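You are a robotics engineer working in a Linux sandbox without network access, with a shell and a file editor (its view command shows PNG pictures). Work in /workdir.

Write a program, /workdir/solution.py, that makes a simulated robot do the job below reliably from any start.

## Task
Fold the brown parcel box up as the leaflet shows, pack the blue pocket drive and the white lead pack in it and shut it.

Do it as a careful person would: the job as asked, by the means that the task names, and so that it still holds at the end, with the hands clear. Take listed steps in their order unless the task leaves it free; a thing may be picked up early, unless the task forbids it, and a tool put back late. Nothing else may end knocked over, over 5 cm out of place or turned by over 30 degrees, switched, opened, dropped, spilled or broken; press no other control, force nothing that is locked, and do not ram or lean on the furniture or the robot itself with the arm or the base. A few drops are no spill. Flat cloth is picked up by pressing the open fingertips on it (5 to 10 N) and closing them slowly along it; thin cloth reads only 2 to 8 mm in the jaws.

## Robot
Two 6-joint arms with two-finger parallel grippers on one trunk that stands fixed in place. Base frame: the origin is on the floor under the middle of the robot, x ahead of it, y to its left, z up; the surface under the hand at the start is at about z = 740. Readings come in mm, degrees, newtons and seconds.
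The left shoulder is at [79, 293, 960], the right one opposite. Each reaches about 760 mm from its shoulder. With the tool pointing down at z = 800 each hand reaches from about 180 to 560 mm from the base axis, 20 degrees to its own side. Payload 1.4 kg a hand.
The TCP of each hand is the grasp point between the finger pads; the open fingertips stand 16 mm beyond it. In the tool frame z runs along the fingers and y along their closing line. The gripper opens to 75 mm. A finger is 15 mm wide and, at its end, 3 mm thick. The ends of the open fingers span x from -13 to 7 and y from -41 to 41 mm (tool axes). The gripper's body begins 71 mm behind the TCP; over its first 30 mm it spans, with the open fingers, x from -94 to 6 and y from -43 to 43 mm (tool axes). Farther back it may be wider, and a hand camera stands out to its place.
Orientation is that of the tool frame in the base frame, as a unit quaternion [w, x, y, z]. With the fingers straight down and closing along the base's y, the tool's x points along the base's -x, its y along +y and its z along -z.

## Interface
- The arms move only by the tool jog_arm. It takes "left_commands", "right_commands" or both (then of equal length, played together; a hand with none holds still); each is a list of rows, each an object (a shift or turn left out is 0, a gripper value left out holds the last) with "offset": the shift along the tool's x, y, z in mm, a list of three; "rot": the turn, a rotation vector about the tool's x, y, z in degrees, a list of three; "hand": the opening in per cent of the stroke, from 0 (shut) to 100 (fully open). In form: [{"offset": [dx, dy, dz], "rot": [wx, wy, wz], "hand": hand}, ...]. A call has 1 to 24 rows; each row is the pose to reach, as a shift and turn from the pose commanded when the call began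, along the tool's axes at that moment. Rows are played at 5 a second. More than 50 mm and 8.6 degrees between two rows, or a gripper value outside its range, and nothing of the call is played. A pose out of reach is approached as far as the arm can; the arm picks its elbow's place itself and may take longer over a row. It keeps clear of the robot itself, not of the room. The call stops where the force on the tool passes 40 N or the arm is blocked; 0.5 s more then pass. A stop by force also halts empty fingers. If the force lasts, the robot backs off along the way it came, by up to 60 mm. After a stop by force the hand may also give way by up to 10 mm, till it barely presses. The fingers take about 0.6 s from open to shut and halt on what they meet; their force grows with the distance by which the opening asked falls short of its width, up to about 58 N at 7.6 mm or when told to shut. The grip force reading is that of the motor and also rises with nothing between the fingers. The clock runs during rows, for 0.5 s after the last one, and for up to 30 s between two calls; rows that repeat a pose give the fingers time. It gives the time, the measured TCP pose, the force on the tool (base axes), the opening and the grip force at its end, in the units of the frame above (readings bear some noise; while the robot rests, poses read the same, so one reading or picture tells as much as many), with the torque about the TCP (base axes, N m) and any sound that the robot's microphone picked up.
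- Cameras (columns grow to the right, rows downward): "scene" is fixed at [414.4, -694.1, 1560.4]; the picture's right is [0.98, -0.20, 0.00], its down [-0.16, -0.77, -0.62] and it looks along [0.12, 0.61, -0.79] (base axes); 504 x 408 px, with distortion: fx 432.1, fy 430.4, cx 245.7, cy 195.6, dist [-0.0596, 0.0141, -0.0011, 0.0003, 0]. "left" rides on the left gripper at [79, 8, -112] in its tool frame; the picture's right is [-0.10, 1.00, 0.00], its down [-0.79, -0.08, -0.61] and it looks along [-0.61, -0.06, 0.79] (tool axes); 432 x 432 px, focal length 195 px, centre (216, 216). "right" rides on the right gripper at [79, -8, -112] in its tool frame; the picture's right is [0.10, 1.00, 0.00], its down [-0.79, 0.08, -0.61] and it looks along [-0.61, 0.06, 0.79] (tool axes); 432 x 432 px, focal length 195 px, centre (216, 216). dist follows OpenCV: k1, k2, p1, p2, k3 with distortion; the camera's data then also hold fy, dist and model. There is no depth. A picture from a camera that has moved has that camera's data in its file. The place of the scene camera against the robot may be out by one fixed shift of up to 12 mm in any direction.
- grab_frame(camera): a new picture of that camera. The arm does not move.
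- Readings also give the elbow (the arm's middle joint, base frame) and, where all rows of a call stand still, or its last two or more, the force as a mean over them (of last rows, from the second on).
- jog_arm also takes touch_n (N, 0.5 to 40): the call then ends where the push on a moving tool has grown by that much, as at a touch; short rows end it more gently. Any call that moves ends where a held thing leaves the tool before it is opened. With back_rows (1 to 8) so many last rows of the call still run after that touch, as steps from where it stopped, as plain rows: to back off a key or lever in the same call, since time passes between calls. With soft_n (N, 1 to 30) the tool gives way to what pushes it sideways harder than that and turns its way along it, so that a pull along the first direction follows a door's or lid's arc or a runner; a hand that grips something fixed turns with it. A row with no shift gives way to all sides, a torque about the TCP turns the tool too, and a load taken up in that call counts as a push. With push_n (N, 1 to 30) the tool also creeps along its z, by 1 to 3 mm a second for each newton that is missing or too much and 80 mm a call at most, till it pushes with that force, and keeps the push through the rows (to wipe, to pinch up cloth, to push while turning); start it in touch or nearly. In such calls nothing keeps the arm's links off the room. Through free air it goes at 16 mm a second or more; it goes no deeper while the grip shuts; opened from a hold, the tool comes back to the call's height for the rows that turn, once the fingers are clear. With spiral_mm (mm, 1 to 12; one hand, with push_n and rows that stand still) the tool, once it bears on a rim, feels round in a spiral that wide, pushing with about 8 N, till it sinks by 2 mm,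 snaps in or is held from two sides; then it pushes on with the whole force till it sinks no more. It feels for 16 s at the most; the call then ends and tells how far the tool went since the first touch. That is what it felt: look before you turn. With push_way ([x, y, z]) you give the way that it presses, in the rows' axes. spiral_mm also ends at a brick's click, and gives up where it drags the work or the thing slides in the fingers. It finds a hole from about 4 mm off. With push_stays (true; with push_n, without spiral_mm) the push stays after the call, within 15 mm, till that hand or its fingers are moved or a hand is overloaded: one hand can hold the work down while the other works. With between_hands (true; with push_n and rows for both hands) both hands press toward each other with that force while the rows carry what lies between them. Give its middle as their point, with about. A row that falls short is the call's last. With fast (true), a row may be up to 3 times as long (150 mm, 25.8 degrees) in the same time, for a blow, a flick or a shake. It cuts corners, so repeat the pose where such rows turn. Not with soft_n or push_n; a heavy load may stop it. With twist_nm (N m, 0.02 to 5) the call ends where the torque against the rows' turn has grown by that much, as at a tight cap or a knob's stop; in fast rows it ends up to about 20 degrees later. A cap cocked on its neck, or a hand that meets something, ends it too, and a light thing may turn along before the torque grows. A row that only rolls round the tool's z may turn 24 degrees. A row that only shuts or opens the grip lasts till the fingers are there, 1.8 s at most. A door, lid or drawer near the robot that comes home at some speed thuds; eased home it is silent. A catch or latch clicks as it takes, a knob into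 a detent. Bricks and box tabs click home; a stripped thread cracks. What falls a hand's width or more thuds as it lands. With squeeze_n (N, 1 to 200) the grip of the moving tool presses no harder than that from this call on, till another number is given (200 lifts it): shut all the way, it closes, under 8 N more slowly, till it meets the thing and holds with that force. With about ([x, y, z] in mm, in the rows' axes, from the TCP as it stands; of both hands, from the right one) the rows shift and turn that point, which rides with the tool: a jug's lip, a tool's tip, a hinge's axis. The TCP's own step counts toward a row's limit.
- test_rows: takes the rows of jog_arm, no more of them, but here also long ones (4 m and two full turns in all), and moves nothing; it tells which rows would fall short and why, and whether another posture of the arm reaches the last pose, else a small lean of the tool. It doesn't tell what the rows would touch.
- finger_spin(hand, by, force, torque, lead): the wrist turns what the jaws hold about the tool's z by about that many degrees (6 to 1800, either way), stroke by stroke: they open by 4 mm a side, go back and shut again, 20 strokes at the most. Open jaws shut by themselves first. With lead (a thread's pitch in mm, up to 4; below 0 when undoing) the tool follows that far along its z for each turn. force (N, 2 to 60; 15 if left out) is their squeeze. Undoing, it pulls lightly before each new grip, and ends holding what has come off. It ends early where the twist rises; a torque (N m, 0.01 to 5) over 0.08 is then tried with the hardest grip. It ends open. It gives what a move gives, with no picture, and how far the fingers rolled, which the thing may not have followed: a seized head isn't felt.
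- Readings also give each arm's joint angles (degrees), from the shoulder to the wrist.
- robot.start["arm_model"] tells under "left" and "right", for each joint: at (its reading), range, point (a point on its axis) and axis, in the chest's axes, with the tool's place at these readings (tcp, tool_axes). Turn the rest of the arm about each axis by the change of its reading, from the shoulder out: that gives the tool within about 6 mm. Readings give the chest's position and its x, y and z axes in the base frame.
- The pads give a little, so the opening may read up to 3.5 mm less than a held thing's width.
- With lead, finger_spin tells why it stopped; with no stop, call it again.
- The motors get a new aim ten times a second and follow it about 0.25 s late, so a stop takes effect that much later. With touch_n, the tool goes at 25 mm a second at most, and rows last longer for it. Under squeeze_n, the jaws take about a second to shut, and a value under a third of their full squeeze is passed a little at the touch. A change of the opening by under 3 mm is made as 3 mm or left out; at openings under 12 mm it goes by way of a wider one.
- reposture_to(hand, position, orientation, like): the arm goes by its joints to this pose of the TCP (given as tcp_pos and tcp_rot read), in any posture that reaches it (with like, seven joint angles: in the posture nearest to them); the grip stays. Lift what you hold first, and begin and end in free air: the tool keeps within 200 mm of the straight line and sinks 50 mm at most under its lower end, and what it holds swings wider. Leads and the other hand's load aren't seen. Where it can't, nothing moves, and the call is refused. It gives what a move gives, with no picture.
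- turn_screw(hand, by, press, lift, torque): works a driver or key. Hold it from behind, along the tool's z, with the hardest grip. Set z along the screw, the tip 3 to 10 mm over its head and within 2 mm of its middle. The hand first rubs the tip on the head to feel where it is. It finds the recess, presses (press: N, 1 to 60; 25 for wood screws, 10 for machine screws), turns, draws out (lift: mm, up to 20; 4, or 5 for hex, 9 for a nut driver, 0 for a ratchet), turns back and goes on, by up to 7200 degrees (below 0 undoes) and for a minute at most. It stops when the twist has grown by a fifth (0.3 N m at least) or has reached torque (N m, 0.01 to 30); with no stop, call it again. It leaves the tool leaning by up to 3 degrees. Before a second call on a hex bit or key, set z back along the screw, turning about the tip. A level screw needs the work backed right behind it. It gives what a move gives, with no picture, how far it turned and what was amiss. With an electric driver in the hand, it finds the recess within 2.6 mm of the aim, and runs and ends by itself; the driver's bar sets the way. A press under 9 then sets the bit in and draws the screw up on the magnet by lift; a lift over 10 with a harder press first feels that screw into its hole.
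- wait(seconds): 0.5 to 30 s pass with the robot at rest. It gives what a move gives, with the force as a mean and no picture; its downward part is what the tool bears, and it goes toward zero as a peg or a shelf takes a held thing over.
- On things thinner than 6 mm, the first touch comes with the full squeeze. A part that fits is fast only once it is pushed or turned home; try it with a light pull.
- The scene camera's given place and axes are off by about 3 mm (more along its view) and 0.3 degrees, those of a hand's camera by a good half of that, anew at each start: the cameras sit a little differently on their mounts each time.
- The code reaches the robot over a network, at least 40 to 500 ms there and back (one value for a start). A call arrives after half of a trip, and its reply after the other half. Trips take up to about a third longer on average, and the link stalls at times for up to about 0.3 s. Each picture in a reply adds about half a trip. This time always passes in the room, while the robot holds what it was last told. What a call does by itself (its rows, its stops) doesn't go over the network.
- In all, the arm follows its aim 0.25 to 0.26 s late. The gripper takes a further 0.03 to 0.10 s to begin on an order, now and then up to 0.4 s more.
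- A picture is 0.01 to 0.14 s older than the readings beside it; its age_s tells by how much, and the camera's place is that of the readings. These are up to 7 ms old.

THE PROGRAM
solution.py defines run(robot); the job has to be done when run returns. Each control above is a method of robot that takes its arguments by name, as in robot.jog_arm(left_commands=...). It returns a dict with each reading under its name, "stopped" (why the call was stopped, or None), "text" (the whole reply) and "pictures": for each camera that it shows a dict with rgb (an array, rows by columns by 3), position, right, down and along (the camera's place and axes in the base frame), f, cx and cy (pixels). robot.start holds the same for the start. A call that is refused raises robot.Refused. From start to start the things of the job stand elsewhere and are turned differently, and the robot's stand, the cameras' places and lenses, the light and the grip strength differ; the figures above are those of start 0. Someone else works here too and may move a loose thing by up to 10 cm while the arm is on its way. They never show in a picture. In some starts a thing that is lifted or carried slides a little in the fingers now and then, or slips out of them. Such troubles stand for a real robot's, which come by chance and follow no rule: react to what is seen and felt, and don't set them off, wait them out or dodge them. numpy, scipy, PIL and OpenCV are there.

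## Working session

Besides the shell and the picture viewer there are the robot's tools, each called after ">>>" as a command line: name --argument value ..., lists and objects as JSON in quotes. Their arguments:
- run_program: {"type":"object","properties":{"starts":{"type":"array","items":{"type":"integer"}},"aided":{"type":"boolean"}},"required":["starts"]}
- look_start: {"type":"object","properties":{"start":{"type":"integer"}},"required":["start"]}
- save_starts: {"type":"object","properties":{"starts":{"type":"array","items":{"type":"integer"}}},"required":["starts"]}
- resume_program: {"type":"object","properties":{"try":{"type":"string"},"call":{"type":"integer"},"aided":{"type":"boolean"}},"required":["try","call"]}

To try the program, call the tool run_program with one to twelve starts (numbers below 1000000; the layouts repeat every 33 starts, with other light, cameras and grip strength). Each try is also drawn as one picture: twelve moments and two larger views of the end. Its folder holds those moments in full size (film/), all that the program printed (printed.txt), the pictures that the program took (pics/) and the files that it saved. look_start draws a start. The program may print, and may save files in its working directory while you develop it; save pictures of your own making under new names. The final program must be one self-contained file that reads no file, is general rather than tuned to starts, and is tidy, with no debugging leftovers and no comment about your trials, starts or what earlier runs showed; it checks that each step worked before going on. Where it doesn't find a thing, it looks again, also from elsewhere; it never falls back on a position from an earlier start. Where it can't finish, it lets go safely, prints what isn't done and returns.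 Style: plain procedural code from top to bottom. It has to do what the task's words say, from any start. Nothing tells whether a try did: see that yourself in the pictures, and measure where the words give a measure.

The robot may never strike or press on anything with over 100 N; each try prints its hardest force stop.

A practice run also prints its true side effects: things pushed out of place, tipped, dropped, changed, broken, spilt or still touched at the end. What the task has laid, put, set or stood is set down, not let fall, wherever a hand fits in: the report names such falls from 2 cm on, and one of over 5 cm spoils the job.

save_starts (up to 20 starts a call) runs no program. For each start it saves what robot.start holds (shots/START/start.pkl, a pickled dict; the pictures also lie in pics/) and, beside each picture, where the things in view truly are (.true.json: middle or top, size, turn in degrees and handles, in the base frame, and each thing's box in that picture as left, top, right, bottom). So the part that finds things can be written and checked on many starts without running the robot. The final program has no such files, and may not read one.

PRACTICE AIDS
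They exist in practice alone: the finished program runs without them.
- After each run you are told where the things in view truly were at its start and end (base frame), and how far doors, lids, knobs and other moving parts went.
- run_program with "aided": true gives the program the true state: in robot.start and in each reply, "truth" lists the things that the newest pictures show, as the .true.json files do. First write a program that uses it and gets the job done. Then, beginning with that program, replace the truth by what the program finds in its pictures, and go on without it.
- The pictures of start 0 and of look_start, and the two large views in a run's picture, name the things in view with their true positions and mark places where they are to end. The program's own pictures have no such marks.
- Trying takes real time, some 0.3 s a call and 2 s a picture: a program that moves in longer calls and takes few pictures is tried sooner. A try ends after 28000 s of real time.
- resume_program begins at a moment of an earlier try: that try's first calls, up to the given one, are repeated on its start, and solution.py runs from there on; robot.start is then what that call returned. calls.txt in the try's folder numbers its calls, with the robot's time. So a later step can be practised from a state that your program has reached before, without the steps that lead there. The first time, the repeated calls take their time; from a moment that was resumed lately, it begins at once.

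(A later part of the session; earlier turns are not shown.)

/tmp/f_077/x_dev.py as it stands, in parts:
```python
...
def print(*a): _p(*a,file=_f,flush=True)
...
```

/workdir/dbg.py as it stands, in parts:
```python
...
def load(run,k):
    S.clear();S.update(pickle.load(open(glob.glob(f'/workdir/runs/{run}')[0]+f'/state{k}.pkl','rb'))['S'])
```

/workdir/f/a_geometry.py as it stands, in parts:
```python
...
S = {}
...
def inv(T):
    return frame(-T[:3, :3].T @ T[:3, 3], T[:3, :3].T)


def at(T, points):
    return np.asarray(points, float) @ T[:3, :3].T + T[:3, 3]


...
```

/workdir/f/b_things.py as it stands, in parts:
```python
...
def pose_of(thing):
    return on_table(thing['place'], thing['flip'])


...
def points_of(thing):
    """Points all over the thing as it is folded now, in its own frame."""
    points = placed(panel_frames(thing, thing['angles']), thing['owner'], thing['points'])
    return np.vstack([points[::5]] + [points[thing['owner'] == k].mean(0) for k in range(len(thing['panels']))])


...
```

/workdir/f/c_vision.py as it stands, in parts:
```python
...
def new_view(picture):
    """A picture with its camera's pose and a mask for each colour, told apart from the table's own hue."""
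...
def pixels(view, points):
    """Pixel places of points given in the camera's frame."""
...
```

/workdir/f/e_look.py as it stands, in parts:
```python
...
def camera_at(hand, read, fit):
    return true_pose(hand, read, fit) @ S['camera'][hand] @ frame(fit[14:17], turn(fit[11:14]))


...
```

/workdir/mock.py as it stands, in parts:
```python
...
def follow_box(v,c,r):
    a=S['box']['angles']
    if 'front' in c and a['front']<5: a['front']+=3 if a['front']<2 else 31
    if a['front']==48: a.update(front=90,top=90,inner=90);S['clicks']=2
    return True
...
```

View /workdir/runs/079_start124/film.png

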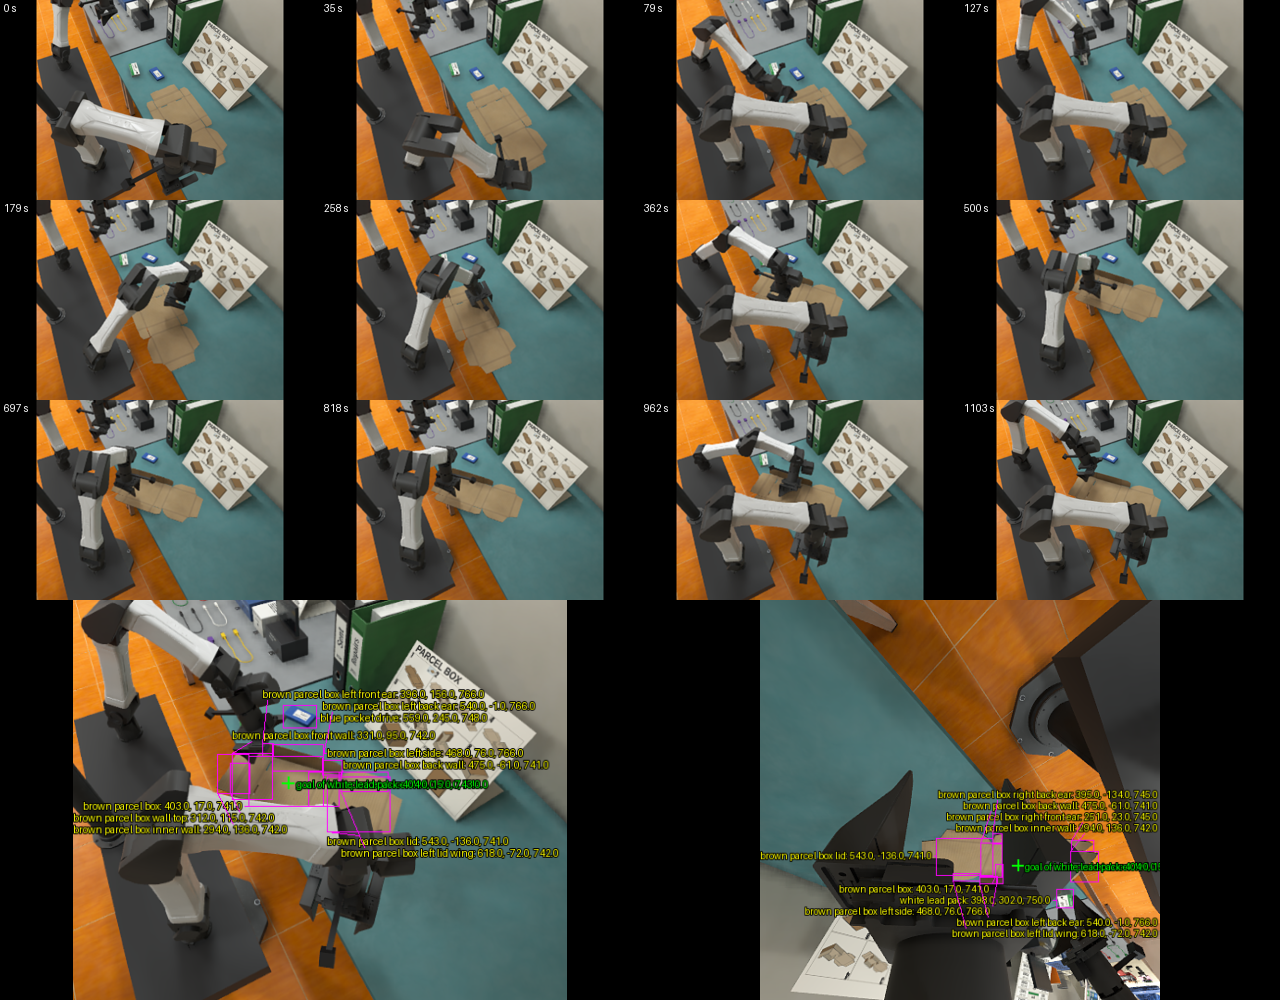

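```bash
cd /workdir; cat f/c_vision.py; cat dbg.py; cat ov.py | head -40
```

```text
# ---------------------------------------------------------------- seeing

def new_view(picture):
    """A picture with its camera's pose and a mask for each colour, told apart from the table's own hue."""
    rgb = picture['rgb'].astype(np.float32)
    light = np.log(cv2.GaussianBlur(rgb, (0, 0), 0.7) + 4)
    red, blue, bright = light[..., 0] - light[..., 1], light[..., 2] - light[..., 1], light[..., 1]
    top = (red < -0.25) & (np.abs(blue) < 0.25) & (bright > 4)
    usual = [np.median(part[top]) for part in (red, blue, bright)] if top.sum() > 500 else (-0.36, 0.0, 4.8)
    red, blue, bright = red - usual[0], blue - usual[1], bright - usual[2]
    white = (np.abs(red - 0.33) < 0.17) & (np.abs(blue) < 0.18) & (bright > 0.15)
    green = (blue < -0.17) & (red < 0.3) & (bright > -0.3)
    drive = ((blue > 0.22) & (red < 0.35) & (bright > -1.5)).astype(np.uint8)
    for patch in cv2.findContours(drive, cv2.RETR_EXTERNAL, cv2.CHAIN_APPROX_SIMPLE)[0]:
        cv2.fillConvexPoly(drive, cv2.convexHull(patch), 1)
    shade = np.clip(-bright, 0.2, 1.2)
    brown = (red > 0.42) & (blue < -0.14) & (red - blue > 0.64) & (bright > -1.35)
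    orange = (red > 0.6 + 0.16 * shade) | (blue < -0.4 - 0.35 * shade)
    masks = dict(table=(np.abs(red) < 0.16) & (np.abs(blue) < 0.16) & (bright > -1.1),
                 card=brown & ~orange, floor=brown & (red > 0.8),
                 blue=drive, white=(white | green) & (drive == 0))
    u, _, vt = np.linalg.svd(np.column_stack([picture['right'], picture['down'], picture['along']]))
    lens = {key: picture[key] for key in ('f', 'fy', 'cx', 'cy', 'dist') if key in picture}
    return dict(lens, rgb=rgb, bright=bright, pose=frame(picture['position'], u @ vt),
                **{name: mask.astype(np.float32) for name, mask in masks.items()})


def pixels(view, points):
    """Pixel places of points given in the camera's frame."""
    depth = np.maximum(points[..., 2], 1.0)
    x, y = points[..., 0] / depth, points[..., 1] / depth
    if 'dist' in view:
        k1, k2, p1, p2, k3 = view['dist']
        r = np.minimum(x * x + y * y, 1.5)
        g = 1 + k1 * r + k2 * r**2 + k3 * r**3
        x, y = x * g + 2 * p1 * x * y + p2 * (r + 2 * x * x), y * g + p1 * (r + 2 * y * y) + 2 * p2 * x * y
    return np.stack([view['f'] * x + view['cx'], view.get('fy', view['f']) * y + view['cy']], -1)


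def sample(image, uv):
    """The image's values at rows of pixel places; 0 outside it."""
    if uv.size == 0:
        return np.zeros(uv.shape[:-1] + image.shape[2:], np.float32)
    uv = np.clip(uv, -9, 9999).astype(np.float32)
    return cv2.remap(image, uv[..., 0], uv[..., 1], cv2.INTER_LINEAR, borderMode=cv2.BORDER_CONSTANT)


CELL = 4.0
CORNER = np.array([60.0, -840.0])
CELLS = (220, 360)


def top_view(views, colour, height=0.0):
    """Which cells of the table show that colour in one of the views."""
    cells = CORNER + CELL * lattice(range(CELLS[0]), range(CELLS[1]))
    points = np.column_stack([cells, np.full(len(cells), TABLE + height)]).reshape(*CELLS, 3)
    return np.max([sample(view[colour], pixels(view, at(inv(view['pose']), points))) for view in views], 0)


def find_anywhere(views, thing):
    """The place where the flat thing's shape best matches its colour, seen from above, and how well (to 1)."""
    own, table = top_view(views, thing['colour'], thing['thick']), top_view(views, 'table', thing['thick'])
    offsets = lattice(*[around(360 if thing['angles'] else 80, CELL)] * 2)
    size, best = int(np.sqrt(len(offsets))), (-np.inf, None)
    for heading in range(0, 360 if thing['angles'] else 180, 5):
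        cell = np.clip(offsets @ turn(Z, heading)[:2, :2] * 2 + 700, 0, 1399).astype(int)
        shape = (thing['chart'][cell[:, 1], cell[:, 0]] < 255).astype(np.float32).reshape(size, size)
        ring = cv2.dilate(shape, np.ones((9, 9))) - shape
        shape, ring = shape / shape.sum(), ring / ring.sum()
        score = (cv2.filter2D(own, -1, shape - ring, borderType=cv2.BORDER_CONSTANT)
                 + cv2.filter2D(table, -1, ring - shape, borderType=cv2.BORDER_CONSTANT)) / 2
        peak = np.unravel_index(score.argmax(), CELLS)
        if score[peak] > best[0]:
            best = (score[peak], np.array([*(CORNER + CELL * np.array(peak)), heading]))
    return best[1], best[0]


def outline_in(view, thing, V, frames):
    """The edge points with nothing of the thing behind them: which, where on their panels, pixels and normals."""
    def seen(points):
        return pixels(view, at(V, placed(frames, thing['owner'], points)))

    points, normals = thing['points'], thing['normals']
    middle = seen(points)
    across = unit((seen(points + np.cross(Z, normals)) - middle)[:, ::-1] * (1, -1))
    across *= np.sign(dot(seen(points + normals) - middle, across))[:, None]
    points = points + np.outer(np.sign(dot(seen(points + Z) - middle, across)), Z) * thing['thick'] / 2
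    uv, ahead = seen(points), at(V, placed(frames, thing['owner'], points))
    beside = ahead + np.pad(across, ((0, 0), (0, 1))) * ahead[:, 2:] * 2.5 / view['f']
    clear = cast(thing, frames, inv(V)[:3, 3], beside @ V[:3, :3], range(len(frames)))[1] < 0
    keep = clear & (ahead[:, 2] > 20) & (uv > 6).all(1) & (uv < np.array(view['bright'].shape[::-1]) - 7).all(1)
    return np.nonzero(keep)[0], points[keep], uv[keep], across[keep]


def edges_near(view, colour, uv, across, reach):
    """How many pixels off each point that colour gives way to the background, and whether it does at all."""
    steps = np.arange(-reach - 3, reach + 3.01, 0.5)
    line = uv[:, None] + steps[:, None] * across[:, None]
    own, rgb = sample(view[colour], line), sample(view['rgb'], line)
    beyond = 1 - own if colour == 'card' and reach < 6 else sample(view['table'], line)
    inside = np.maximum(own[:, :-12], own[:, 2:-10])
    outside = np.maximum(beyond[:, 12:], beyond[:, 10:-2])
    hue = rgb - rgb.mean(-1, keepdims=True)
    change = np.linalg.norm(hue[:, 4:-8] - hue[:, 8:-4], axis=-1)
    score = change * (inside > 0.6) * (outside > 0.6) * (1 - 0.5 * np.abs(steps[6:-6]) / reach)
    best, rows = score.argmax(1), np.arange(len(uv))
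    window = hue[rows[:, None], best[:, None] + np.arange(13)]
    first, last = window[:, :3].mean(1, keepdims=True), window[:, -3:].mean(1, keepdims=True)
    share = np.clip(dot(window - last, first - last) / (dot(first - last, first - last) + 1e-6), 0, 1)
    return steps[best] + (share.sum(1) - 0.5) / 2, score[rows, best] > 3


def search_place(views, thing, reach, swing):
    """Shifts the thing to where its outline best parts its colour from the table's, in ever finer steps."""
    frames = panel_frames(thing, thing['angles'])
    while reach > 4:
        step = max(reach / 8, 2.0)
        shifts = lattice(around(reach, step), around(reach, step), around(swing, max(swing / 6, 0.7)))
        poses = on_table(thing['place'] + shifts, thing['flip'])
        score = -np.linalg.norm(shifts * (1, 1, 3), axis=1) / reach
        for view in views:
            which = outline_in(view, thing, inv(view['pose']) @ pose_of(thing), frames)[0][::2]
            V, background = inv(view['pose']) @ poses, view['table'] + view['floor'] - view[thing['colour']]
            for side in (1, -1):
                points = thing['points'][which] + side * (step + 1) * thing['normals'][which]
                ahead = spread_over(V, placed(frames, thing['owner'][which], points))
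                score += side * sample(background, pixels(view, ahead)).sum(1)
        thing['place'] = thing['place'] + shifts[score.argmax()]
        reach, swing = reach / 5, swing / 4


def search_crease(views, box, name, low, high):
    """Sets a crease to the angle that best explains where card is seen and how its faces are shaded."""
    names = list(box['panels'])
    moving = [names.index(name)]
    moving += [k for k in range(len(names)) if box['panels'][names[k]][0] == name]
    moving += [k for k in range(len(names)) if box['panels'][names[k]][0] in [names[m] for m in moving[1:]]]
    angles, step = np.linspace(low, high, min(21, int(high - low) + 2), retstep=True)
    choices = [panel_frames(box, {**box['angles'], name: angle}) for angle in angles]
    cost = 0.01 * (angles - box['angles'][name])**2
    for view in views:
        row, column = np.nonzero((view['card'] + view['table'] + view['floor'])[::2, ::2])
        card, bright = view['card'][::2, ::2][row, column] > 0, view['bright'][::2, ::2][row, column]
        C = inv(pose_of(box)) @ view['pose']
        rays = np.column_stack([2 * column - view['cx'], 2 * row - view['cy'], 0 * row + view['f']]) @ C[:3, :3].T
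        near = np.max([cast(box, frames, C[:3, 3], rays, moving)[1] for frames in choices[::2]], 0) >= 0
        rays, card, bright = rays[near], card[near], bright[near]
        behind, fixed = cast(box, choices[0], C[:3, 3], rays, set(range(len(names))) - set(moving))
        for i, frames in enumerate(choices):
            depth, face = cast(box, frames, C[:3, 3], rays, moving)
            face = np.where(depth < behind, face, fixed) + 1
            shade = np.bincount(face, bright * card) / (np.bincount(face, card) + 1e-6)
            unlike = np.minimum(((bright - shade[face]) / 0.4)**2, 0.7)
            cost[i] += np.where(card == (face > 0), unlike * card, 1.0).sum()
    box['angles'][name] = angles[cost.argmin()]
    if step > 1.5:
        search_crease(views, box, name, box['angles'][name] - step, box['angles'][name] + step)


def fit_outline(views, thing, reaches, loose=None, place_spread=20.0, camera_spread=(0.12, 0.6)):
    """Fits the thing's place, the loose creases (name: spread) and the cameras' errors to the edges in the views.

    Gives the share of the outline that lies where it should, the thing's pose in each camera, and the slopes."""
    names = list(loose or {})
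    n = 3 + len(names)
    spread = np.concatenate([np.array([1, 1, 0.4]) * place_spread, [loose[name] for name in names],
                             np.tile(np.repeat(camera_spread, 3), len(views))])
    place, angles = thing['place'], thing['angles']

    def state(x):
        x = x * spread
        B = on_table(place + x[:3], thing['flip'])
        bent = {**angles, **{name: angles[name] + change for name, change in zip(names, x[3:n])}}
        cameras = [frame(e[3:], turn(e[:3])) @ inv(view['pose']) @ B for view, e in zip(views, x[n:].reshape(-1, 6))]
        return place + x[:3], bent, panel_frames(thing, bent), cameras

    def misfit(x):
        _, _, frames, cameras = state(x)
        errors = [dot(pixels(view, at(V, placed(frames, owner, points))) - found, across)
                  for view, V, (owner, points, found, across) in zip(views, cameras, matches)]
        errors = np.concatenate(errors) / soft
        return np.concatenate([np.sign(errors) * np.sqrt(np.log1p(errors**2)) * soft, x * 0.7])

    x = np.zeros(len(spread))
    for reach in reaches:
        _, _, frames, cameras = state(x)
        matches, soft, right, wrong = [], max(reach / 5, 0.7), 0, 0
        for view, V in zip(views, cameras):
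            which, points, uv, across = outline_in(view, thing, V, frames)
            off, found = edges_near(view, thing['colour'], uv, across, reach)
            edges = uv + off[:, None] * across
            matches.append((thing['owner'][which][found], points[found], edges[found], across[found]))
            beside = uv[:, None] + np.array([[-3.0], [3.0]]) * across[:, None]
            astray = (sample(view['table'], beside)[:, 0] > 0.5) | (sample(view[thing['colour']], beside)[:, 1] > 0.5)
            right, wrong = right + (found & (np.abs(off) < 2)).sum(), wrong + (astray & ~found).sum()
        result = least_squares(misfit, x, max_nfev=5)
        x = result.x
    thing['place'], thing['angles'], _, cameras = state(x)
    return right / (right + wrong + 5), cameras, result.jac / spread
import sys,glob,pickle,os,time
for f in sorted(glob.glob('/workdir/f/*.py')):
    if '/x_' not in f: exec(compile(open(f).read(),f,'exec'))
np.set_printoptions(suppress=True,linewidth=200,precision=1)
def load(run,k):
    S.clear();S.update(pickle.load(open(glob.glob(f'/workdir/runs/{run}')[0]+f'/state{k}.pkl','rb'))['S'])
import sys,pickle,cv2,numpy as np
from solution import *
from top import project
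from mont import mont
half=[(0,-183),(76,-183),(78,-137),(83,-130),(83,-81.6),(86,-78.3),(86,-136.7),(122,-136.7),(132,-126),(133,-78),(133,78),(132,122),(122,133),(86,133),(86,78),(83,81.6),(83,130.6),(95,140),(117.5,180),(117.5,260),(79.4,283),(70,323.5),(0,323.5)]
out=np.array([(x,y,3) for x,y in half]+[(-x,y,3) for x,y in half[::-1]])
L=pickle.load(open(sys.argv[1]+'/log.pkl','rb'))
ims=[]
for e in L[:12]:
    t=[t for t in e['truth'] if t['name']=='brown parcel box'] or [t for t in L[0]['last']['truth'] if t['name']=='brown parcel box']
    B=frame([*t[0]['centre'][:2],740],turn(Z,t[0]['yaw']))
    im=e['pic']['rgb'][...,::-1].copy()
    P=np.concatenate([np.linspace(a,b,20) for a,b in zip(out,out[1:])])
    for u,v in project(e['pic'],at(B,P)):
        if 0<=u<431 and 0<=v<431: im[int(v),int(u)]=(0,255,255)
    ims.append(im)
mont(ims,'v/a.png',4,1)
```

```bash
cd /workdir; cat f/e_look.py; cat f/x_dev.py
```

```text
# ---------------------------------------------------------------- looking

def camera_at(hand, read, fit):
    return true_pose(hand, read, fit) @ S['camera'][hand] @ frame(fit[14:17], turn(fit[11:14]))


def shoot(camera):
    view = new_view(call('grab_frame', camera=camera)['pictures'][camera])
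    if camera == 'scene':
        return dict(view, pose=S['camera']['scene'])
    read = view['pose'] @ inv(S['camera'][camera])
    return dict(view, hand=camera, read=read, pose=camera_at(camera, read, S['fit'][camera]))


def view_from(hand, point, side, height):
    """Takes a picture with the fingers over the point and the camera on that side, or from as near as the arm gets."""
    toward = unit((arm_base(hand) - point) * (1, 1, 0))
    spot = np.array([*point[:2], TABLE + height])
    options = [touch(spot + shift * toward, tool_axes(unit(side) + swing * toward, lean), jaws=OPEN)
               for shift in (0, 30, 60, 100, 150, 200, -40, -80) for swing in (0, 0.4, 1, 3) for lean in (22, 10, 32)]
    poses = np.array([option['pose'] for option in options])
    margins = np.minimum(reach_margin(hand, poses), clearance(hand, poses) + 3)
    rise(hand, min(height, free_height()))
    travel(hand, options[np.minimum(margins, 4).argmax()])
    return shoot(hand)


def find_blank():
    """Finds the flat blank with the scene camera, looking again with the arms drawn back where it is not clear."""
    box = S['box']
    for hand in (None,) + HANDS:
        if hand:
            park(hand)
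        view = shoot('scene')
        box['place'], match = find_anywhere([view], box)
        if match > 0.4 and fit_outline([view], box, (6, 3, 3))[0] > 0.7:
            return view
    raise Failed('the blank was not found')


def calibration_poses(hand, count):
    """Poses from which the hand's camera sees the blank, as unlike one another in their joint angles as can be."""
    B, options = pose_of(S['box']), []
    for aim, swing, lean, roll, distance in lattice((-110, 0, 110, 210), range(0, 360, 30), (-20, 0, 20, 35),
                                                    (-30, 0, 30), (210, 260)):
        R = turn(Z, swing) @ turn(X, roll) @ tool_axes(X, lean)
        T = frame(at(B, (0, aim, 0)) - R @ (S['camera'][hand][:3, 3] + distance * unit((-0.15, 0, 1))), R)
        if at(T, (0, 0, TIP))[2] > TABLE + 65 and max(T[0, 3] - 20, at(T, WRIST_IN_TOOL)[0]) < min(B[0, 3] + 40, 500):
            options.append(T)
    options = np.array(options)
    across = (-SIDE[hand] * (spread_over(options, TOOL_CORNERS)[..., 1] + 30)).max(1)
    options = options[(reach_margin(hand, options) > 8) & (options[:, 0, 3] > 260) & (across < 255)]
    q = joints_for(hand, options)[0] * (2, 1, 1, 1, 1.5, 0.6)
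    chosen = [np.linalg.norm(q - q.mean(0), axis=1).argmin()]
    while len(chosen) < count:
        chosen.append(np.linalg.norm(q[:, None] - q[chosen], axis=2).min(1).argmax())
    chosen[1:] = sorted(chosen[1:], key=lambda k: q[k, 5])
    return [touch(at(T, (-3, 0, TIP)), T[:3, :3], jaws=OPEN) for T in options[chosen]]


def sight_blank(view, rough):
    """The blank's pose as the camera sees it, with the weights of its six parts; None where it is not seen well."""
    blank = dict(S['box'])
    search_place([view], blank, 80 if rough else 24, 12 if rough else 4)
    match, (V,), slopes = fit_outline([view], blank, (16, 10, 6, 3, 3) if rough else (8, 4, 3), None, 0.01, (5, 15))
    slopes = slopes[:, 3:]
    if match < 0.8 or len(slopes) < 60:
        return None
    spread, axes = np.linalg.eigh(np.linalg.inv(slopes.T @ slopes) * 0.25 + np.diag([0.1**2] * 3 + [0.5**2] * 3))
    return dict(hand=view['hand'], read=view['read'], V=V, weights=(axes / np.sqrt(spread)).T)


def fit_arms(sightings, rough_place):
    """Fits both arms' errors and the blank's place to all sightings of it; gives how badly each one fits."""
    spread = np.concatenate([ARM_SPREAD, ARM_SPREAD, (8, 8, 0.5)])
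    mean = np.concatenate([ARM_MEAN, ARM_MEAN, rough_place])

    def parts(x):
        values = mean + x * spread
        return dict(left=values[:17], right=values[17:34]), values[34:]

    def misfit(x):
        fits, place = parts(x)
        errors = []
        for one in sightings:
            E = inv(camera_at(one['hand'], one['read'], fits[one['hand']])) @ on_table(place) @ inv(one['V'])
            errors.append(one['weights'] @ np.concatenate([turn_vector(E[:3, :3]), E[:3, 3]]))
        return np.concatenate(errors + [x])

    start = (np.concatenate([S['fit']['left'], S['fit']['right'], S['box']['place']]) - mean) / spread
    result = least_squares(misfit, least_squares(misfit, start, max_nfev=3).x, loss='soft_l1', f_scale=2, max_nfev=8)
    S['fit'], S['box']['place'] = parts(result.x)
    return np.linalg.norm(result.fun[:6 * len(sightings)].reshape(-1, 6), axis=1)


def calibrate():
    """Learns where the hands truly are from pictures of the flat blank, which must lie still meanwhile."""
    box, sightings = S['box'], []
    find_blank()
    rough_place = box['place']
    for hand in HANDS[::-1]:
        park(other(hand))
        for waypoint in calibration_poses(hand, 8):
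            travel(hand, waypoint)
            known = sum(one['hand'] == hand for one in sightings)
            view = shoot(hand)
            S['views'].append({key: view[key] for key in ('f', 'cx', 'cy', 'hand', 'read', 'table')})
            sighting = sight_blank(view, known < 3)
            if sighting:
                sightings.append(sighting)
                misfits = fit_arms(sightings, rough_place)
        park(hand)
        if sum(one['hand'] == hand for one in sightings) < 5:
            raise Failed(f'the {hand} camera saw too little of the blank')
    blank, view = dict(box, place=rough_place), shoot('scene')
    match = fit_outline([view], blank, (6, 3))[0]
    if match < 0.6 or np.abs(blank['place'] - rough_place).max() > 4 or misfits.max() > 12:
        raise Failed('the blank was moved')
    S['camera']['scene'] = on_table(box['place']) @ inv(on_table(blank['place'])) @ S['camera']['scene']
    S['views'].append(dict(view, pose=S['camera']['scene']))
    S['calibrated'] = True


def follow_box(views, creases, reach):
    """Updates the box's place and those creases (name: least and greatest angle) from the views, if they fit."""
    box = dict(S['box'], angles=dict(S['box']['angles']))
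    search_place(views, box, reach, reach / 3)
    fit_outline(views, box, (5,), {name: 8.0 if name in creases else 2.0 for name in box['angles']})
    box['angles'] = dict(S['box']['angles'])
    for name, (low, high) in creases.items():
        search_crease(views, box, name, low, high)
    match = fit_outline(views, box, (4, 3), {name: 3.0 if name in creases else 1.5 for name in box['angles']})[0]
    if match > 0.78:
        S['box']['place'] = box['place']
        S['box']['angles'].update({name: box['angles'][name] for name in creases})
    return match > 0.78


def view_of_box(hand, y):
    B = pose_of(S['box'])
    return view_from(hand, at(B, (0, y, 0)), B[:3, 1] * (1 if hand == S['back hand'] else -1), free_height())


def look_at_box(spots, creases=None):
    """Looks from the spots (hand: y on the box); where the box is not found, from farther off and all around."""
    creases = creases or {}
    views = [view_of_box(hand, y) for hand, y in spots.items()]
    if follow_box(views, creases, 32):
        return
    for hand in HANDS:
        park(hand)
    B = pose_of(S['box'])
    views = [shoot('scene')] + [view_from(hand, B[:3, 3] + 170 * SIDE[hand] * Y, SIDE[hand] * Y, 200) for hand in HANDS]
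    search_place(views, S['box'], 130, 45)
    for hand in HANDS:
        park(hand)
    everything = {name: (-5, angle + 20) for name, angle in S['box']['angles'].items() if angle > 5}
    if not follow_box(views[1:] + [view_of_box(hand, y) for hand, y in spots.items()], {**everything, **creases}, 32):
        raise Failed('the box was not made out')


SURVEY = [('left', (420, 330)), ('left', (440, 130)), ('right', (420, -130)), ('right', (420, -400))]


def survey_view(hand, spot):
    return view_from(hand, np.array([*spot, TABLE]), SIDE[hand] * Y, 200)


def spot_item(item, views):
    """Takes the item's place from the view that shows it best, if one does."""
    place, match = max((find_anywhere([view], item) for view in views), key=lambda found: found[1])
    item['place'] = place if match > 0.55 else None
    return match > 0.55


def find_item(item):
    """Looks for an item, on the table or on the card, from one spot after another."""
    for hand, spot in SURVEY[:2] + [('left', (520, 200)), ('left', (330, 230)), ('left', (420, 0))] + SURVEY[2:]:
        park(other(hand))
        views = [survey_view(hand, spot), shoot('scene')]
        if spot_item(item, [dict(view, table=view['table'] + view['card']) for view in views]):
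            return
    raise Failed(f"the {item['name']} was not found")


def chart_table(views):
    """Charts how far each cell is from the table's rim and from what stands on the table."""
    def opened(cells, size):
        return cv2.morphologyEx(cells.astype(np.uint8), cv2.MORPH_OPEN, np.ones((size, size)))

    free = opened(top_view(views, 'table') > 0.7, 5)
    patches = cv2.connectedComponents(free)[1]
    large = (patches > 0) & (np.bincount(patches.ravel())[patches] > 600)
    top = cv2.fillConvexPoly(np.zeros_like(free), cv2.convexHull(cv2.findNonZero(large.astype(np.uint8))), 1)
    for thing in [S['box']] + S['items']:
        cells = (at(pose_of(thing), thing['points'])[:, :2] - CORNER) / CELL
        for k in range(len(thing['panels'])):
            cv2.fillConvexPoly(free, cv2.convexHull(cells[thing['owner'] == k, ::-1].astype(np.int32)), 1)
    free = opened(cv2.morphologyEx(free, cv2.MORPH_CLOSE, np.ones((9, 9))) & top, 9)
    patches = cv2.connectedComponents(free)[1]
    free = (patches == np.bincount(patches[free > 0]).argmax()).astype(np.uint8)
    in_front, aside = free.cumsum(0) == 0, free.sum(0) <= 25
    for name, inside in (('footing', free), ('room', free | in_front & ~aside), ('air', free | in_front | aside)):
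        inward, outward = (cv2.distanceTransform(part, cv2.DIST_L2, 5) for part in (inside, 1 - inside))
        S[name] = (inward - outward) * CELL


def survey():
    """Finds the items and charts the table."""
    for view in S['views']:
        if 'hand' in view:
            view['pose'] = camera_at(view['hand'], view['read'], S['fit'][view['hand']])
    views = []
    for hand, spot in SURVEY:
        park(other(hand))
        views.append(survey_view(hand, spot))
    for item in S['items']:
        if not spot_item(item, views[:2] + S['views'][-1:]):
            find_item(item)
    chart_table(S['views'] + views)
    S['views'] = []


def charted(name, points):
    cell = np.clip((points[..., :2] - CORNER) / CELL + 0.5, 0, np.array(CELLS) - 1).astype(int)
    return S[name][cell[..., 0], cell[..., 1]]


def clearance(hand, poses):
    """How far the hand and its wrist motor keep from what stands at the back of the table, in steps of 3 mm."""
    wrist = spread_over(poses, WRIST_IN_TOOL[None])
    motor = wrist + 105 * unit((wrist - arm_base(hand)) * (1, 1, 0))
    return (charted('air', np.hstack([spread_over(poses, TOOL_OUTLINE), motor])).min(1) - 32) / 3


def sidestep(hand, T, wanted):
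    """The least shift, back or sideways, that gives the hand that clearance."""
    shifts = lattice(range(0, -100, -6), around(90, 6), [0])
    poses = np.tile(T, (len(shifts), 1, 1))
    poses[:, :3, 3] += shifts
    return shifts[(np.linalg.norm(shifts, axis=1) + 12 * np.maximum(wanted - clearance(hand, poses), 0)).argmin()]
# ---- dev hooks (not part of the final program)
import sys,pickle,time,zlib,base64,traceback,os
np.set_printoptions(suppress=True,linewidth=220,precision=1)
_f=open('out.txt','w');_p=print
def print(*a): _p(*a,file=_f,flush=True)
SHORT={'right side':'side+','left side':'side-','right front ear':'front ear+','left front ear':'front ear-','right back ear':'back ear+','left back ear':'back ear-','front wall':'front','wall top':'top','inner wall':'inner','back wall':'back','lid':'lid','lid flap':'flap','right lid wing':'wing+','left lid wing':'wing-'}
D=dict(looks=[],n=0,calls=[],shots=[],A={},P={},off=np.zeros(3))
def _truth(r):
    for t in r.get('truth') or []:
        if 'now' in t:
            n=SHORT.get(t['name'][17:],t['name'])
            D['A'][n]=t['now']
        elif 'centre' in t: D['P'][t['name']]=np.array([*t['centre'][:2],t['yaw'],t['centre'][2]-740,t.get('tilt',0)])
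def TA():
    sw=str.maketrans('+-','-+') if S['box']['flip']<0 else {}
    return {k.translate(sw):v for k,v in D['A'].items()}
def ab(n): return n.replace('front ear','fe').replace('back ear','be').replace('side','s').replace('wing','w').replace('front','F').replace('inner','I').replace('top','T').replace('back','B').replace('lid','L').replace('flap','fl')
def state_line(only=None): return ' '.join(f'{ab(k)}{v:.0f}' if k[-1] not in '+-' else f'{ab(k)}:{v:.0f}' for k,v in sorted(TA().items()) if abs(v)>1.5 and (only is None or only(k)))
_call=call
def call(name,**a):
    r=_call(name,**a);D['n']+=1;_truth(r)
    if name=='grab_frame':
        D['shots'].append(dict(n=D['n'],cam=a['camera'],pic=r['pictures'][a['camera']],A=TA(),P=dict(D['P']),fit=dict(S['fit']),camera=dict(S['camera']),place=S['box']['place'],angles=dict(S['box']['angles']),flip=S['box']['flip']))
    else:
        fr=sys._getframe(1);who=[]
        while fr:
            if fr.f_code.co_name not in('play','follow','follow_in_room','until','<lambda>','run','<listcomp>','<dictcomp>','_run','w'): who.append(fr.f_code.co_name+':'+str(fr.f_lineno))
            if fr.f_code.co_name=='run': break
            fr=fr.f_back
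        B=pose_of(S['box']) if S['box']['place'] is not None else np.eye(4);tips={}
        for h in HANDS:
            if h+'_commands' in a: tips[h]=(at(inv(B),hand_now(h)['point']),B[:3,:3].T@r[h+'_contact_force'],r[h+'_finger_gap'],r[h+'_grasp_force'])
        odd=[l[:200] for l in r['text'].split('\n') if 'reach' in l or 'stopped' in l or 'heard' in l]
        D['calls'].append(dict(n=D['n'],t=r['time_s'],who=who[:3],tips=tips,A=TA(),P=dict(D['P']),odd=odd,place=S['box']['place']))
        if odd: print('  !!',D['n'],who[:2],odd)
    return r
def perr(thing,name,half=False):
    if name not in D['P']: return ''
    e=thing['place']-D['P'][name][:3]
    e[2]=wrapped(2*(e[2]-90))/2 if half else wrapped(e[2])
    return e
_shoot=shoot
def shoot(c):
    v=_shoot(c);v['n']=D['n'];return v
_follow_box=follow_box
def follow_box(views,creases,reach):
    b=S['box'];D['looks'].append(dict(n=[v['n'] for v in views],creases=dict(creases),reach=reach,place=b['place'],angles=dict(b['angles']),flip=b['flip'],off=D['off'],A=TA(),P=dict(D['P'])))
    ok=_follow_box(views,creases,reach);A=TA()
    print(D['n'],'t%.0f'%S['reply']['time_s'],'look' if ok else 'LOOK FAILED',b['place'].round().astype(int),'err',perr(b,'brown parcel box')-D['off'] if A else '',' '.join(f"{ab(k)}={b['angles'][k]:.0f}({A.get(k,0):.0f})" for k in creases))
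    return ok
_fit_arms=fit_arms
def fit_arms(s,r):
    D['mis']=_fit_arms(s,r);D['sight']=s;return D['mis']
_calibrate=calibrate
def calibrate():
    try: _calibrate()
    finally:
        if D['P']: D['off']=perr(S['box'],'brown parcel box')
        print('calibrated t',S['reply']['time_s'],'off',D['off'],'n',''.join(o['hand'][0] for o in D.get('sight',[])),'mis',D.get('mis',np.zeros(1)).round())
def save_state(k):
    st={key:v for key,v in S.items() if key not in('robot','reply','views','trail')}
    pickle.dump(dict(S=st,k=k,n=D['n'],off=D['off'],t=S['reply']['time_s']),open(f'state{k}.pkl','wb'))
def run(robot):
    RESUME,AT=min(RESUMES,key=lambda r:abs(r[0]-robot.start['time_s']))[1:] if RESUMES else (None,None)
    if RESUME: robot.start=robot.wait(seconds=.5);S.update(robot=robot,reply=robot.start,views=[])
    else: begin(robot)
    _truth(robot.start);k0=0;t0=time.time()
    try:
        if RESUME:
            R=pickle.loads(zlib.decompress(base64.b64decode(RESUME)));S.update(R['S']);S.setdefault('adrift',set());S.setdefault('stops',0);S['trail']=[];k0=R['k'];D['n']=R['n']+1;D['off']=R['off']
            if AT:
                D['n']=AT[0]+1;S['box']['place']=np.array(AT[1][:3])+D['off'];S['box']['angles'].update({k:v for k,v in AT[2].items() if k in S['box']['angles']});S['box']['place'][2]=S['box']['place'][2]%360 if S['box']['flip']>0 else S['box']['place'][2]
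                S['command']={h:read_pose(robot.start,h) for h in HANDS};S['jaws']={h:min(robot.start[h+'_finger_gap'],75) for h in HANDS}
                if AT[3] is not None: k0=AT[3]
        for k,step in enumerate(STEPS):
            if k<k0: continue
            if k>=STOP: break
            save_state(k);print('==',k,step.__name__,'call',D['n'],'t',S['reply']['time_s'],state_line());step()
        else: k+=1;[park(h) for h in HANDS]
        save_state(k);print('END t',S['reply']['time_s'],state_line(),{n[:5]:p for n,p in D['P'].items()})
    except Exception:
        e=sys.exc_info()[1];print('FAILED',e if isinstance(e,Failed) else traceback.format_exc()[-900:],state_line())
    print('real',round(time.time()-t0))
    pickle.dump(D['shots'],open('shots.pkl','wb'));pickle.dump(D['calls'],open('calls.pkl','wb'));pickle.dump(D['looks'],open('looks.pkl','wb'))
```

```bash
cd /workdir; cat > t25.py <<'E'
# t25.py RUN n : draw the look that ends at call n: picture, masks, estimate (yellow) and truth (green)
exec(open('dbg.py').read())
d=glob.glob(f'runs/{sys.argv[1]}')[0];N=int(sys.argv[2])
shots={s['n']:s for s in pickle.load(open(d+'/shots.pkl','rb'))};looks=pickle.load(open(d+'/looks.pkl','rb'))
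load(sys.argv[1],2)
L=[l for l in looks if max(l['n'])==N][0];print(L['creases'],L['place'],{k:round(v) for k,v in L['angles'].items()},{k:round(v) for k,v in L['A'].items()})
def mkview(s):
    v=new_view(s['pic']);S['fit']=s['fit'];S['camera']=s['camera'];c=s['cam']
    if c=='scene': return dict(v,pose=S['camera']['scene'])
    read=v['pose']@inv(S['camera'][c]);return dict(v,hand=c,read=read,pose=camera_at(c,read,S['fit'][c]))
views=[mkview(shots[n]) for n in L['n']]
S['box'].update(place=L['place'].copy(),angles=dict(L['angles']),flip=L['flip'])
print(follow_box(views,L['creases'],L['reach']),S['box']['place'],{k:round(S['box']['angles'][k]) for k in L['creases']})
rows=[]
for v in views:
    im=v['rgb'][...,::-1].astype(np.uint8).copy();m=np.stack([v['table']*255,v['card']*255,v['floor']*255],-1).astype(np.uint8)
    ims=[cv2.resize(x,None,fx=1.6,fy=1.6) for x in (im,m)]
    for ang,col in ((S['box']['angles'],(0,255,255)),({**S['box']['angles'],**{k:a for k,a in L['A'].items() if k in S['box']['angles']}},(255,0,255))):
        b=dict(S['box'],angles=ang);P=at(inv(v['pose'])@pose_of(b),points_of(b))
        for u,w in pixels(v,P)*1.6:
            if abs(u)<2000 and abs(w)<2000: cv2.circle(ims[0],(int(u),int(w)),1,col,-1)
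    rows.append(np.hstack(ims))
cv2.imwrite('v/a.png',np.vstack([r[:,:min(x.shape[1] for x in rows)] for r in rows]))
E
python3 t25.py 079_start124 153
```

```text
{'side+': (-2, np.float64(55.06632933169412))} [417.4  18.8 220.9] {'front': 0, 'top': 0, 'inner': 0, 'back': 0, 'lid': 0, 'flap': 0, 'side+': 12, 'front ear+': 0, 'back ear+': 0, 'wing+': 0, 'side-': 84, 'front ear-': -3, 'back ear-': -1, 'wing-': 0} {'wing+': 0, 'back ear+': 0, 'flap': 0, 'lid': 0, 'back': 0, 'side+': 19, 'back ear-': -2, 'wing-': 0, 'side-': 82, 'front': 0, 'front ear+': 0, 'top': 0, 'front ear-': -2, 'inner': 0}
True [422.6  22.8 220.5] {'side+': 52}
```

View /workdir/v/a.png

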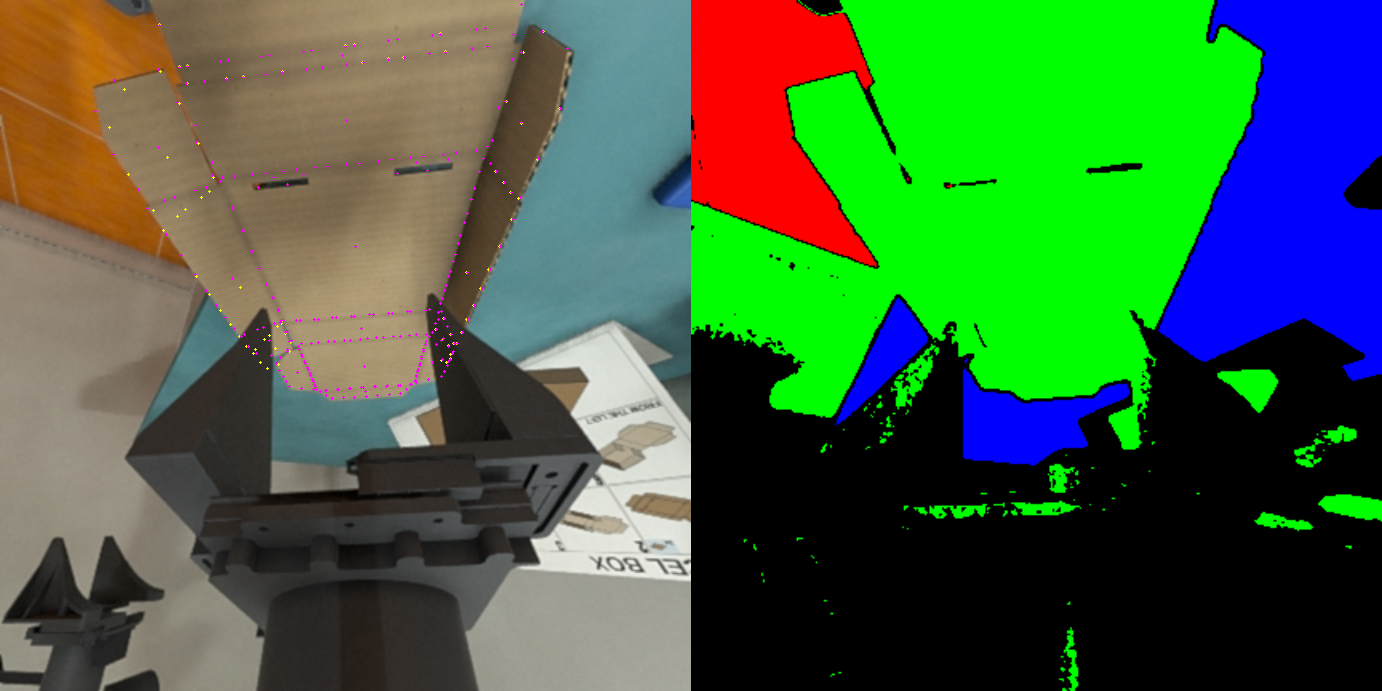

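```bash
cd /workdir; cat > t26.py <<'E'
src=open('t25.py').read().split('print(follow_box')[0]
exec(src)
c=open('f/c_vision.py').read();i=c.index('def search_crease');j=c.index('def fit_outline')
exec(c[i:j].replace("    box['angles'][name] = angles[cost.argmin()]","    print(name,angles,cost);box['angles'][name] = angles[cost.argmin()]"))
print(follow_box(views,L['creases'],L['reach']),S['box']['place'],{k:round(S['box']['angles'][k]) for k in L['creases']})
for v in views: print(at(inv(pose_of(S['box'])),v['pose'][:3,3]))
E
python3 t26.py 079_start124 153; python3 t26.py 079_start124 202; cat f/b_things.py; python3 - <<'E'
import cv2
im=cv2.imread('/workdir/v/a.png');cv2.imwrite('/workdir/v/b.png',cv2.resize(im[40:420,60:360],None,fx=2.5,fy=2.5))
E
```

```text
{'side+': (-2, np.float64(55.06632933169412))} [417.4  18.8 220.9] {'front': 0, 'top': 0, 'inner': 0, 'back': 0, 'lid': 0, 'flap': 0, 'side+': 12, 'front ear+': 0, 'back ear+': 0, 'wing+': 0, 'side-': 84, 'front ear-': -3, 'back ear-': -1, 'wing-': 0} {'wing+': 0, 'back ear+': 0, 'flap': 0, 'lid': 0, 'back': 0, 'side+': 19, 'back ear-': -2, 'wing-': 0, 'side-': 82, 'front': 0, 'front ear+': 0, 'top': 0, 'front ear-': -2, 'inner': 0}
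side+ [-2.   0.9  3.7  6.6  9.4 12.3 15.1 18.  20.8 23.7 26.5 29.4 32.2 35.1 37.9 40.8 43.7 46.5 49.4 52.2 55.1] [396.1 342.  289.2 247.5 209.8 180.  171.6 167.1 172.3 173.8 173.3 174.3 175.1 174.6 170.5 173.5 166.9 171.6 178.3 186.  211.4]
side+ [40.8 41.8 42.7 43.7 44.6 45.6 46.5] [152.1 147.  146.6 143.7 145.5 143.6 146.6]
True [422.6  22.8 220.5] {'side+': 52}
[   1.5 -193.8  198.3]
{'side+': (np.float64(44.160986030405155), 102), 'front ear+': (-35, 8), 'back ear+': (-35, 8)} [421.3  22.2 220.7] {'front': 0, 'top': 0, 'inner': 0, 'back': 0, 'lid': 0, 'flap': 0, 'side+': 70, 'front ear+': 0, 'back ear+': 0, 'wing+': 0, 'side-': 84, 'front ear-': -3, 'back ear-': -1, 'wing-': 0} {'wing+': 1, 'back ear+': 0, 'flap': 0, 'lid': 0, 'back': 0, 'side+': 10, 'back ear-': -2, 'wing-': 0, 'side-': 82, 'front': 0, 'front ear+': 0, 'top': 0, 'front ear-': -2, 'inner': 0}
side+ [ 44.2  47.1  49.9  52.8  55.7  58.6  61.5  64.4  67.3  70.2  73.1  76.   78.9  81.8  84.6  87.5  90.4  93.3  96.2  99.1 102. ] [ 263.6  251.2  240.   221.1  211.6  203.9  200.7  215.8  258.3  324.4  404.5  486.2  574.1  669.6  758.   856.6  956.5 1060.3 1170.5 1283.4 1387.4]
side+ [58.6 59.6 60.5 61.5 62.5 63.4 64.4] [132.6 128.8 126.6 129.9 131.1 135.8 145.6]
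front ear+ [-35.  -32.9 -30.7 -28.6 -26.4 -24.2 -22.1 -20.  -17.8 -15.7 -13.5 -11.4  -9.2  -7.1  -4.9  -2.8  -0.6   1.5   3.7   5.9   8. ] [495.8 464.6 434.5 407.5 380.5 337.5 311.8 280.  249.4 219.8 188.4 157.1 128.9  98.3  83.1  83.2  97.3 115.7 139.3 170.3 210.2]
front ear+ [-7.1 -6.2 -5.3 -4.5 -3.6 -2.8] [77.5 72.2 66.8 60.5 60.7 62.7]
back ear+ [-35.  -32.9 -30.7 -28.6 -26.4 -24.2 -22.1 -20.  -17.8 -15.7 -13.5 -11.4  -9.2  -7.1  -4.9  -2.8  -0.6   1.5   3.7   5.9   8. ] [49.8 49.4 47.  45.5 43.8 41.2 38.2 34.1 31.4 29.6 24.7 22.  18.4 15.7 13.1 10.9 10.5 10.6 10.7 10.8 11.1]
back ear+ [-2.8 -1.9 -1.  -0.2  0.7  1.5] [10.5 10.4 10.2 10.2 10.2 10.2]
True [422.9  22.6 220.3] {'side+': 63, 'front ear+': -3, 'back ear+': -4}
[  -4.2 -192.7  196.4]
# ---------------------------------------------------------------- the things

# The blank in its own frame: x across, y from the front wall to the lid, z up from the table.
CARD, HALF_X, HALF_Y, WALL, EAR_Y = 3.0, 84.0, 81.6, 49.0, 78.3
STRIP, INNER, LID, FLAP, WING_X, WING = 6.7, 46.7, 152.9, 40.0, 79.4, 40.6
MARK = {1: '+', -1: '-'}


def both_halves(half):
    return half + [(-x, y) for x, y in half[::-1]]


def blank_panels():
    """name: (parent, point on the crease, crease axis, outline), parents first."""
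    panels = {
        'base': (None, None, None, both_halves([(84, -81.6), (84, 81.6)])),
        'front': ('base', (0, -81.6), -X, both_halves([(84, -130.6), (84, -81.6)])),
        'top': ('front', (0, -130.6), -X, both_halves([(81, -137.3), (81, -130.6)])),
        'inner': ('top', (0, -137.3), -X, both_halves([(28.3, -184), (31.3, -187), (60.8, -187), (63.8, -184),
                                                       (78.1, -184), (81, -137.3)])),
        'back': ('base', (0, 81.6), X, both_halves([(84, 81.6), (84, 130.6)])),
        'lid': ('back', (0, 130.6), X, both_halves([(79.4, 130.6), (79.4, 283.5)])),
        'flap': ('lid', (0, 283.5), X, both_halves([(75, 283.5), (62, 323.5)])),
    }
    for s, mark in MARK.items():
        shapes = {
            'side': ('base', (84, 0), -s * Y, [(84, -78.3), (133, -78.3), (133, 78.3), (84, 78.3)]),
            'front ear': ('side' + mark, (0, -78.3), -X, [(87.4, -137.8), (120.5, -137.8), (131.1, -119.8),
                                                          (131.1, -78.3), (87.4, -78.3)]),
            'back ear': ('side' + mark, (0, 78.3), X, [(87.4, 78.3), (131.1, 78.3), (131.1, 115.3), (120.8, 134.5),
                                                       (87.4, 134.5)]),
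            'wing': ('lid', (79.4, 0), -s * Y, [(79.4, 137), (92, 141.6), (103.3, 152.7), (120, 179.5), (120, 261),
                                                (79.4, 277)]),
        }
        for name, (parent, point, axis, outline) in shapes.items():
            panels[name + mark] = (parent, (s * point[0], point[1]), axis, [(s * x, y) for x, y in outline[::s]])
    return panels


def new_thing(name, colour, thick, panels, holes=()):
    """A thing made of flat panels, with points along their edges and a chart of them at 2 pixels a mm."""
    owner, points, normals = [], [], []
    chart = np.full((1400, 1400), 255, np.uint8)
    outlines = [(k, k, panel[3]) for k, panel in enumerate(panels.values())] + [(0, 255, hole) for hole in holes]
    for k, ink, outline in outlines:
        corners = np.array([(x, y, 0.0) for x, y in outline])
        cv2.fillPoly(chart, [np.round(corners[:, :2] * 2 + 700).astype(np.int32)], ink)
        for a, b in zip(corners, np.roll(corners, -1, 0)):
            n = int(np.linalg.norm(b - a) / 4 + 0.3)
            owner += [k] * n
            points += [a + (b - a) * (i + 0.5) / n for i in range(n)]
            normals += [np.cross(unit(b - a), Z)] * n
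    return dict(name=name, colour=colour, thick=thick, panels=panels, chart=chart, owner=np.array(owner),
                points=np.array(points), normals=np.array(normals), place=None, flip=1.0, floor=0.0,
                angles={part: 0.0 for part in list(panels)[1:]})


def new_box():
    slots = [[(s * x, y) for x, y in [(28.4, -78.2), (28.4, -72.5), (63.6, -72.5), (63.6, -78.2)][::s]] for s in MARK]
    return new_thing('box', 'card', CARD, blank_panels(), slots)


def new_item(name, colour, length, width, height):
    outline = both_halves([(width / 2, -length / 2), (width / 2, length / 2)])
    item = new_thing(name, colour, height, {'body': (None, None, None, outline)})
    return dict(item, half=np.array([width, length]) / 2)


def pose_of(thing):
    return on_table(thing['place'], thing['flip'])


def panel_frames(thing, angles):
    """The frames of the panels' mid-planes in the thing's frame, for crease angles in degrees (0 is flat)."""
    frames = {}
    for name, (parent, point, axis, _) in thing['panels'].items():
        if parent is None:
            frames[name] = frame(Z * (thing['floor'] + thing['thick'] / 2))
        else:
            R, p = turn(axis, angles[name]), np.array([*point, 0.0])
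            frames[name] = frames[parent] @ frame(p - R @ p, R)
    return np.array(list(frames.values()))


def placed(frames, owner, points):
    return dot(frames[owner, :3, :3], points[:, None]) + frames[owner, :3, 3]


def points_of(thing):
    """Points all over the thing as it is folded now, in its own frame."""
    points = placed(panel_frames(thing, thing['angles']), thing['owner'], thing['points'])
    return np.vstack([points[::5]] + [points[thing['owner'] == k].mean(0) for k in range(len(thing['panels']))])


def cast(thing, frames, eye, rays, panels):
    """Depth and number of the first face of these panels that each ray meets; -1 where it meets none."""
    depth, face = np.full(len(rays), np.inf), np.full(len(rays), -1)
    for k in panels:
        start, way = at(inv(frames[k]), eye), rays @ frames[k, :3, :3]
        for level in (-thing['thick'] / 2, thing['thick'] / 2):
            t = (level - start[2]) / (way[:, 2] + 1e-9)
            cell = np.clip((start[:2] + t[:, None] * way[:, :2]) * 2 + 700.5, 0, 1399).astype(int)
            met = (t > 0) & (t < depth) & (thing['chart'][cell[:, 1], cell[:, 0]] == k)
            depth[met], face[met] = t[met], k
    return depth, face
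```

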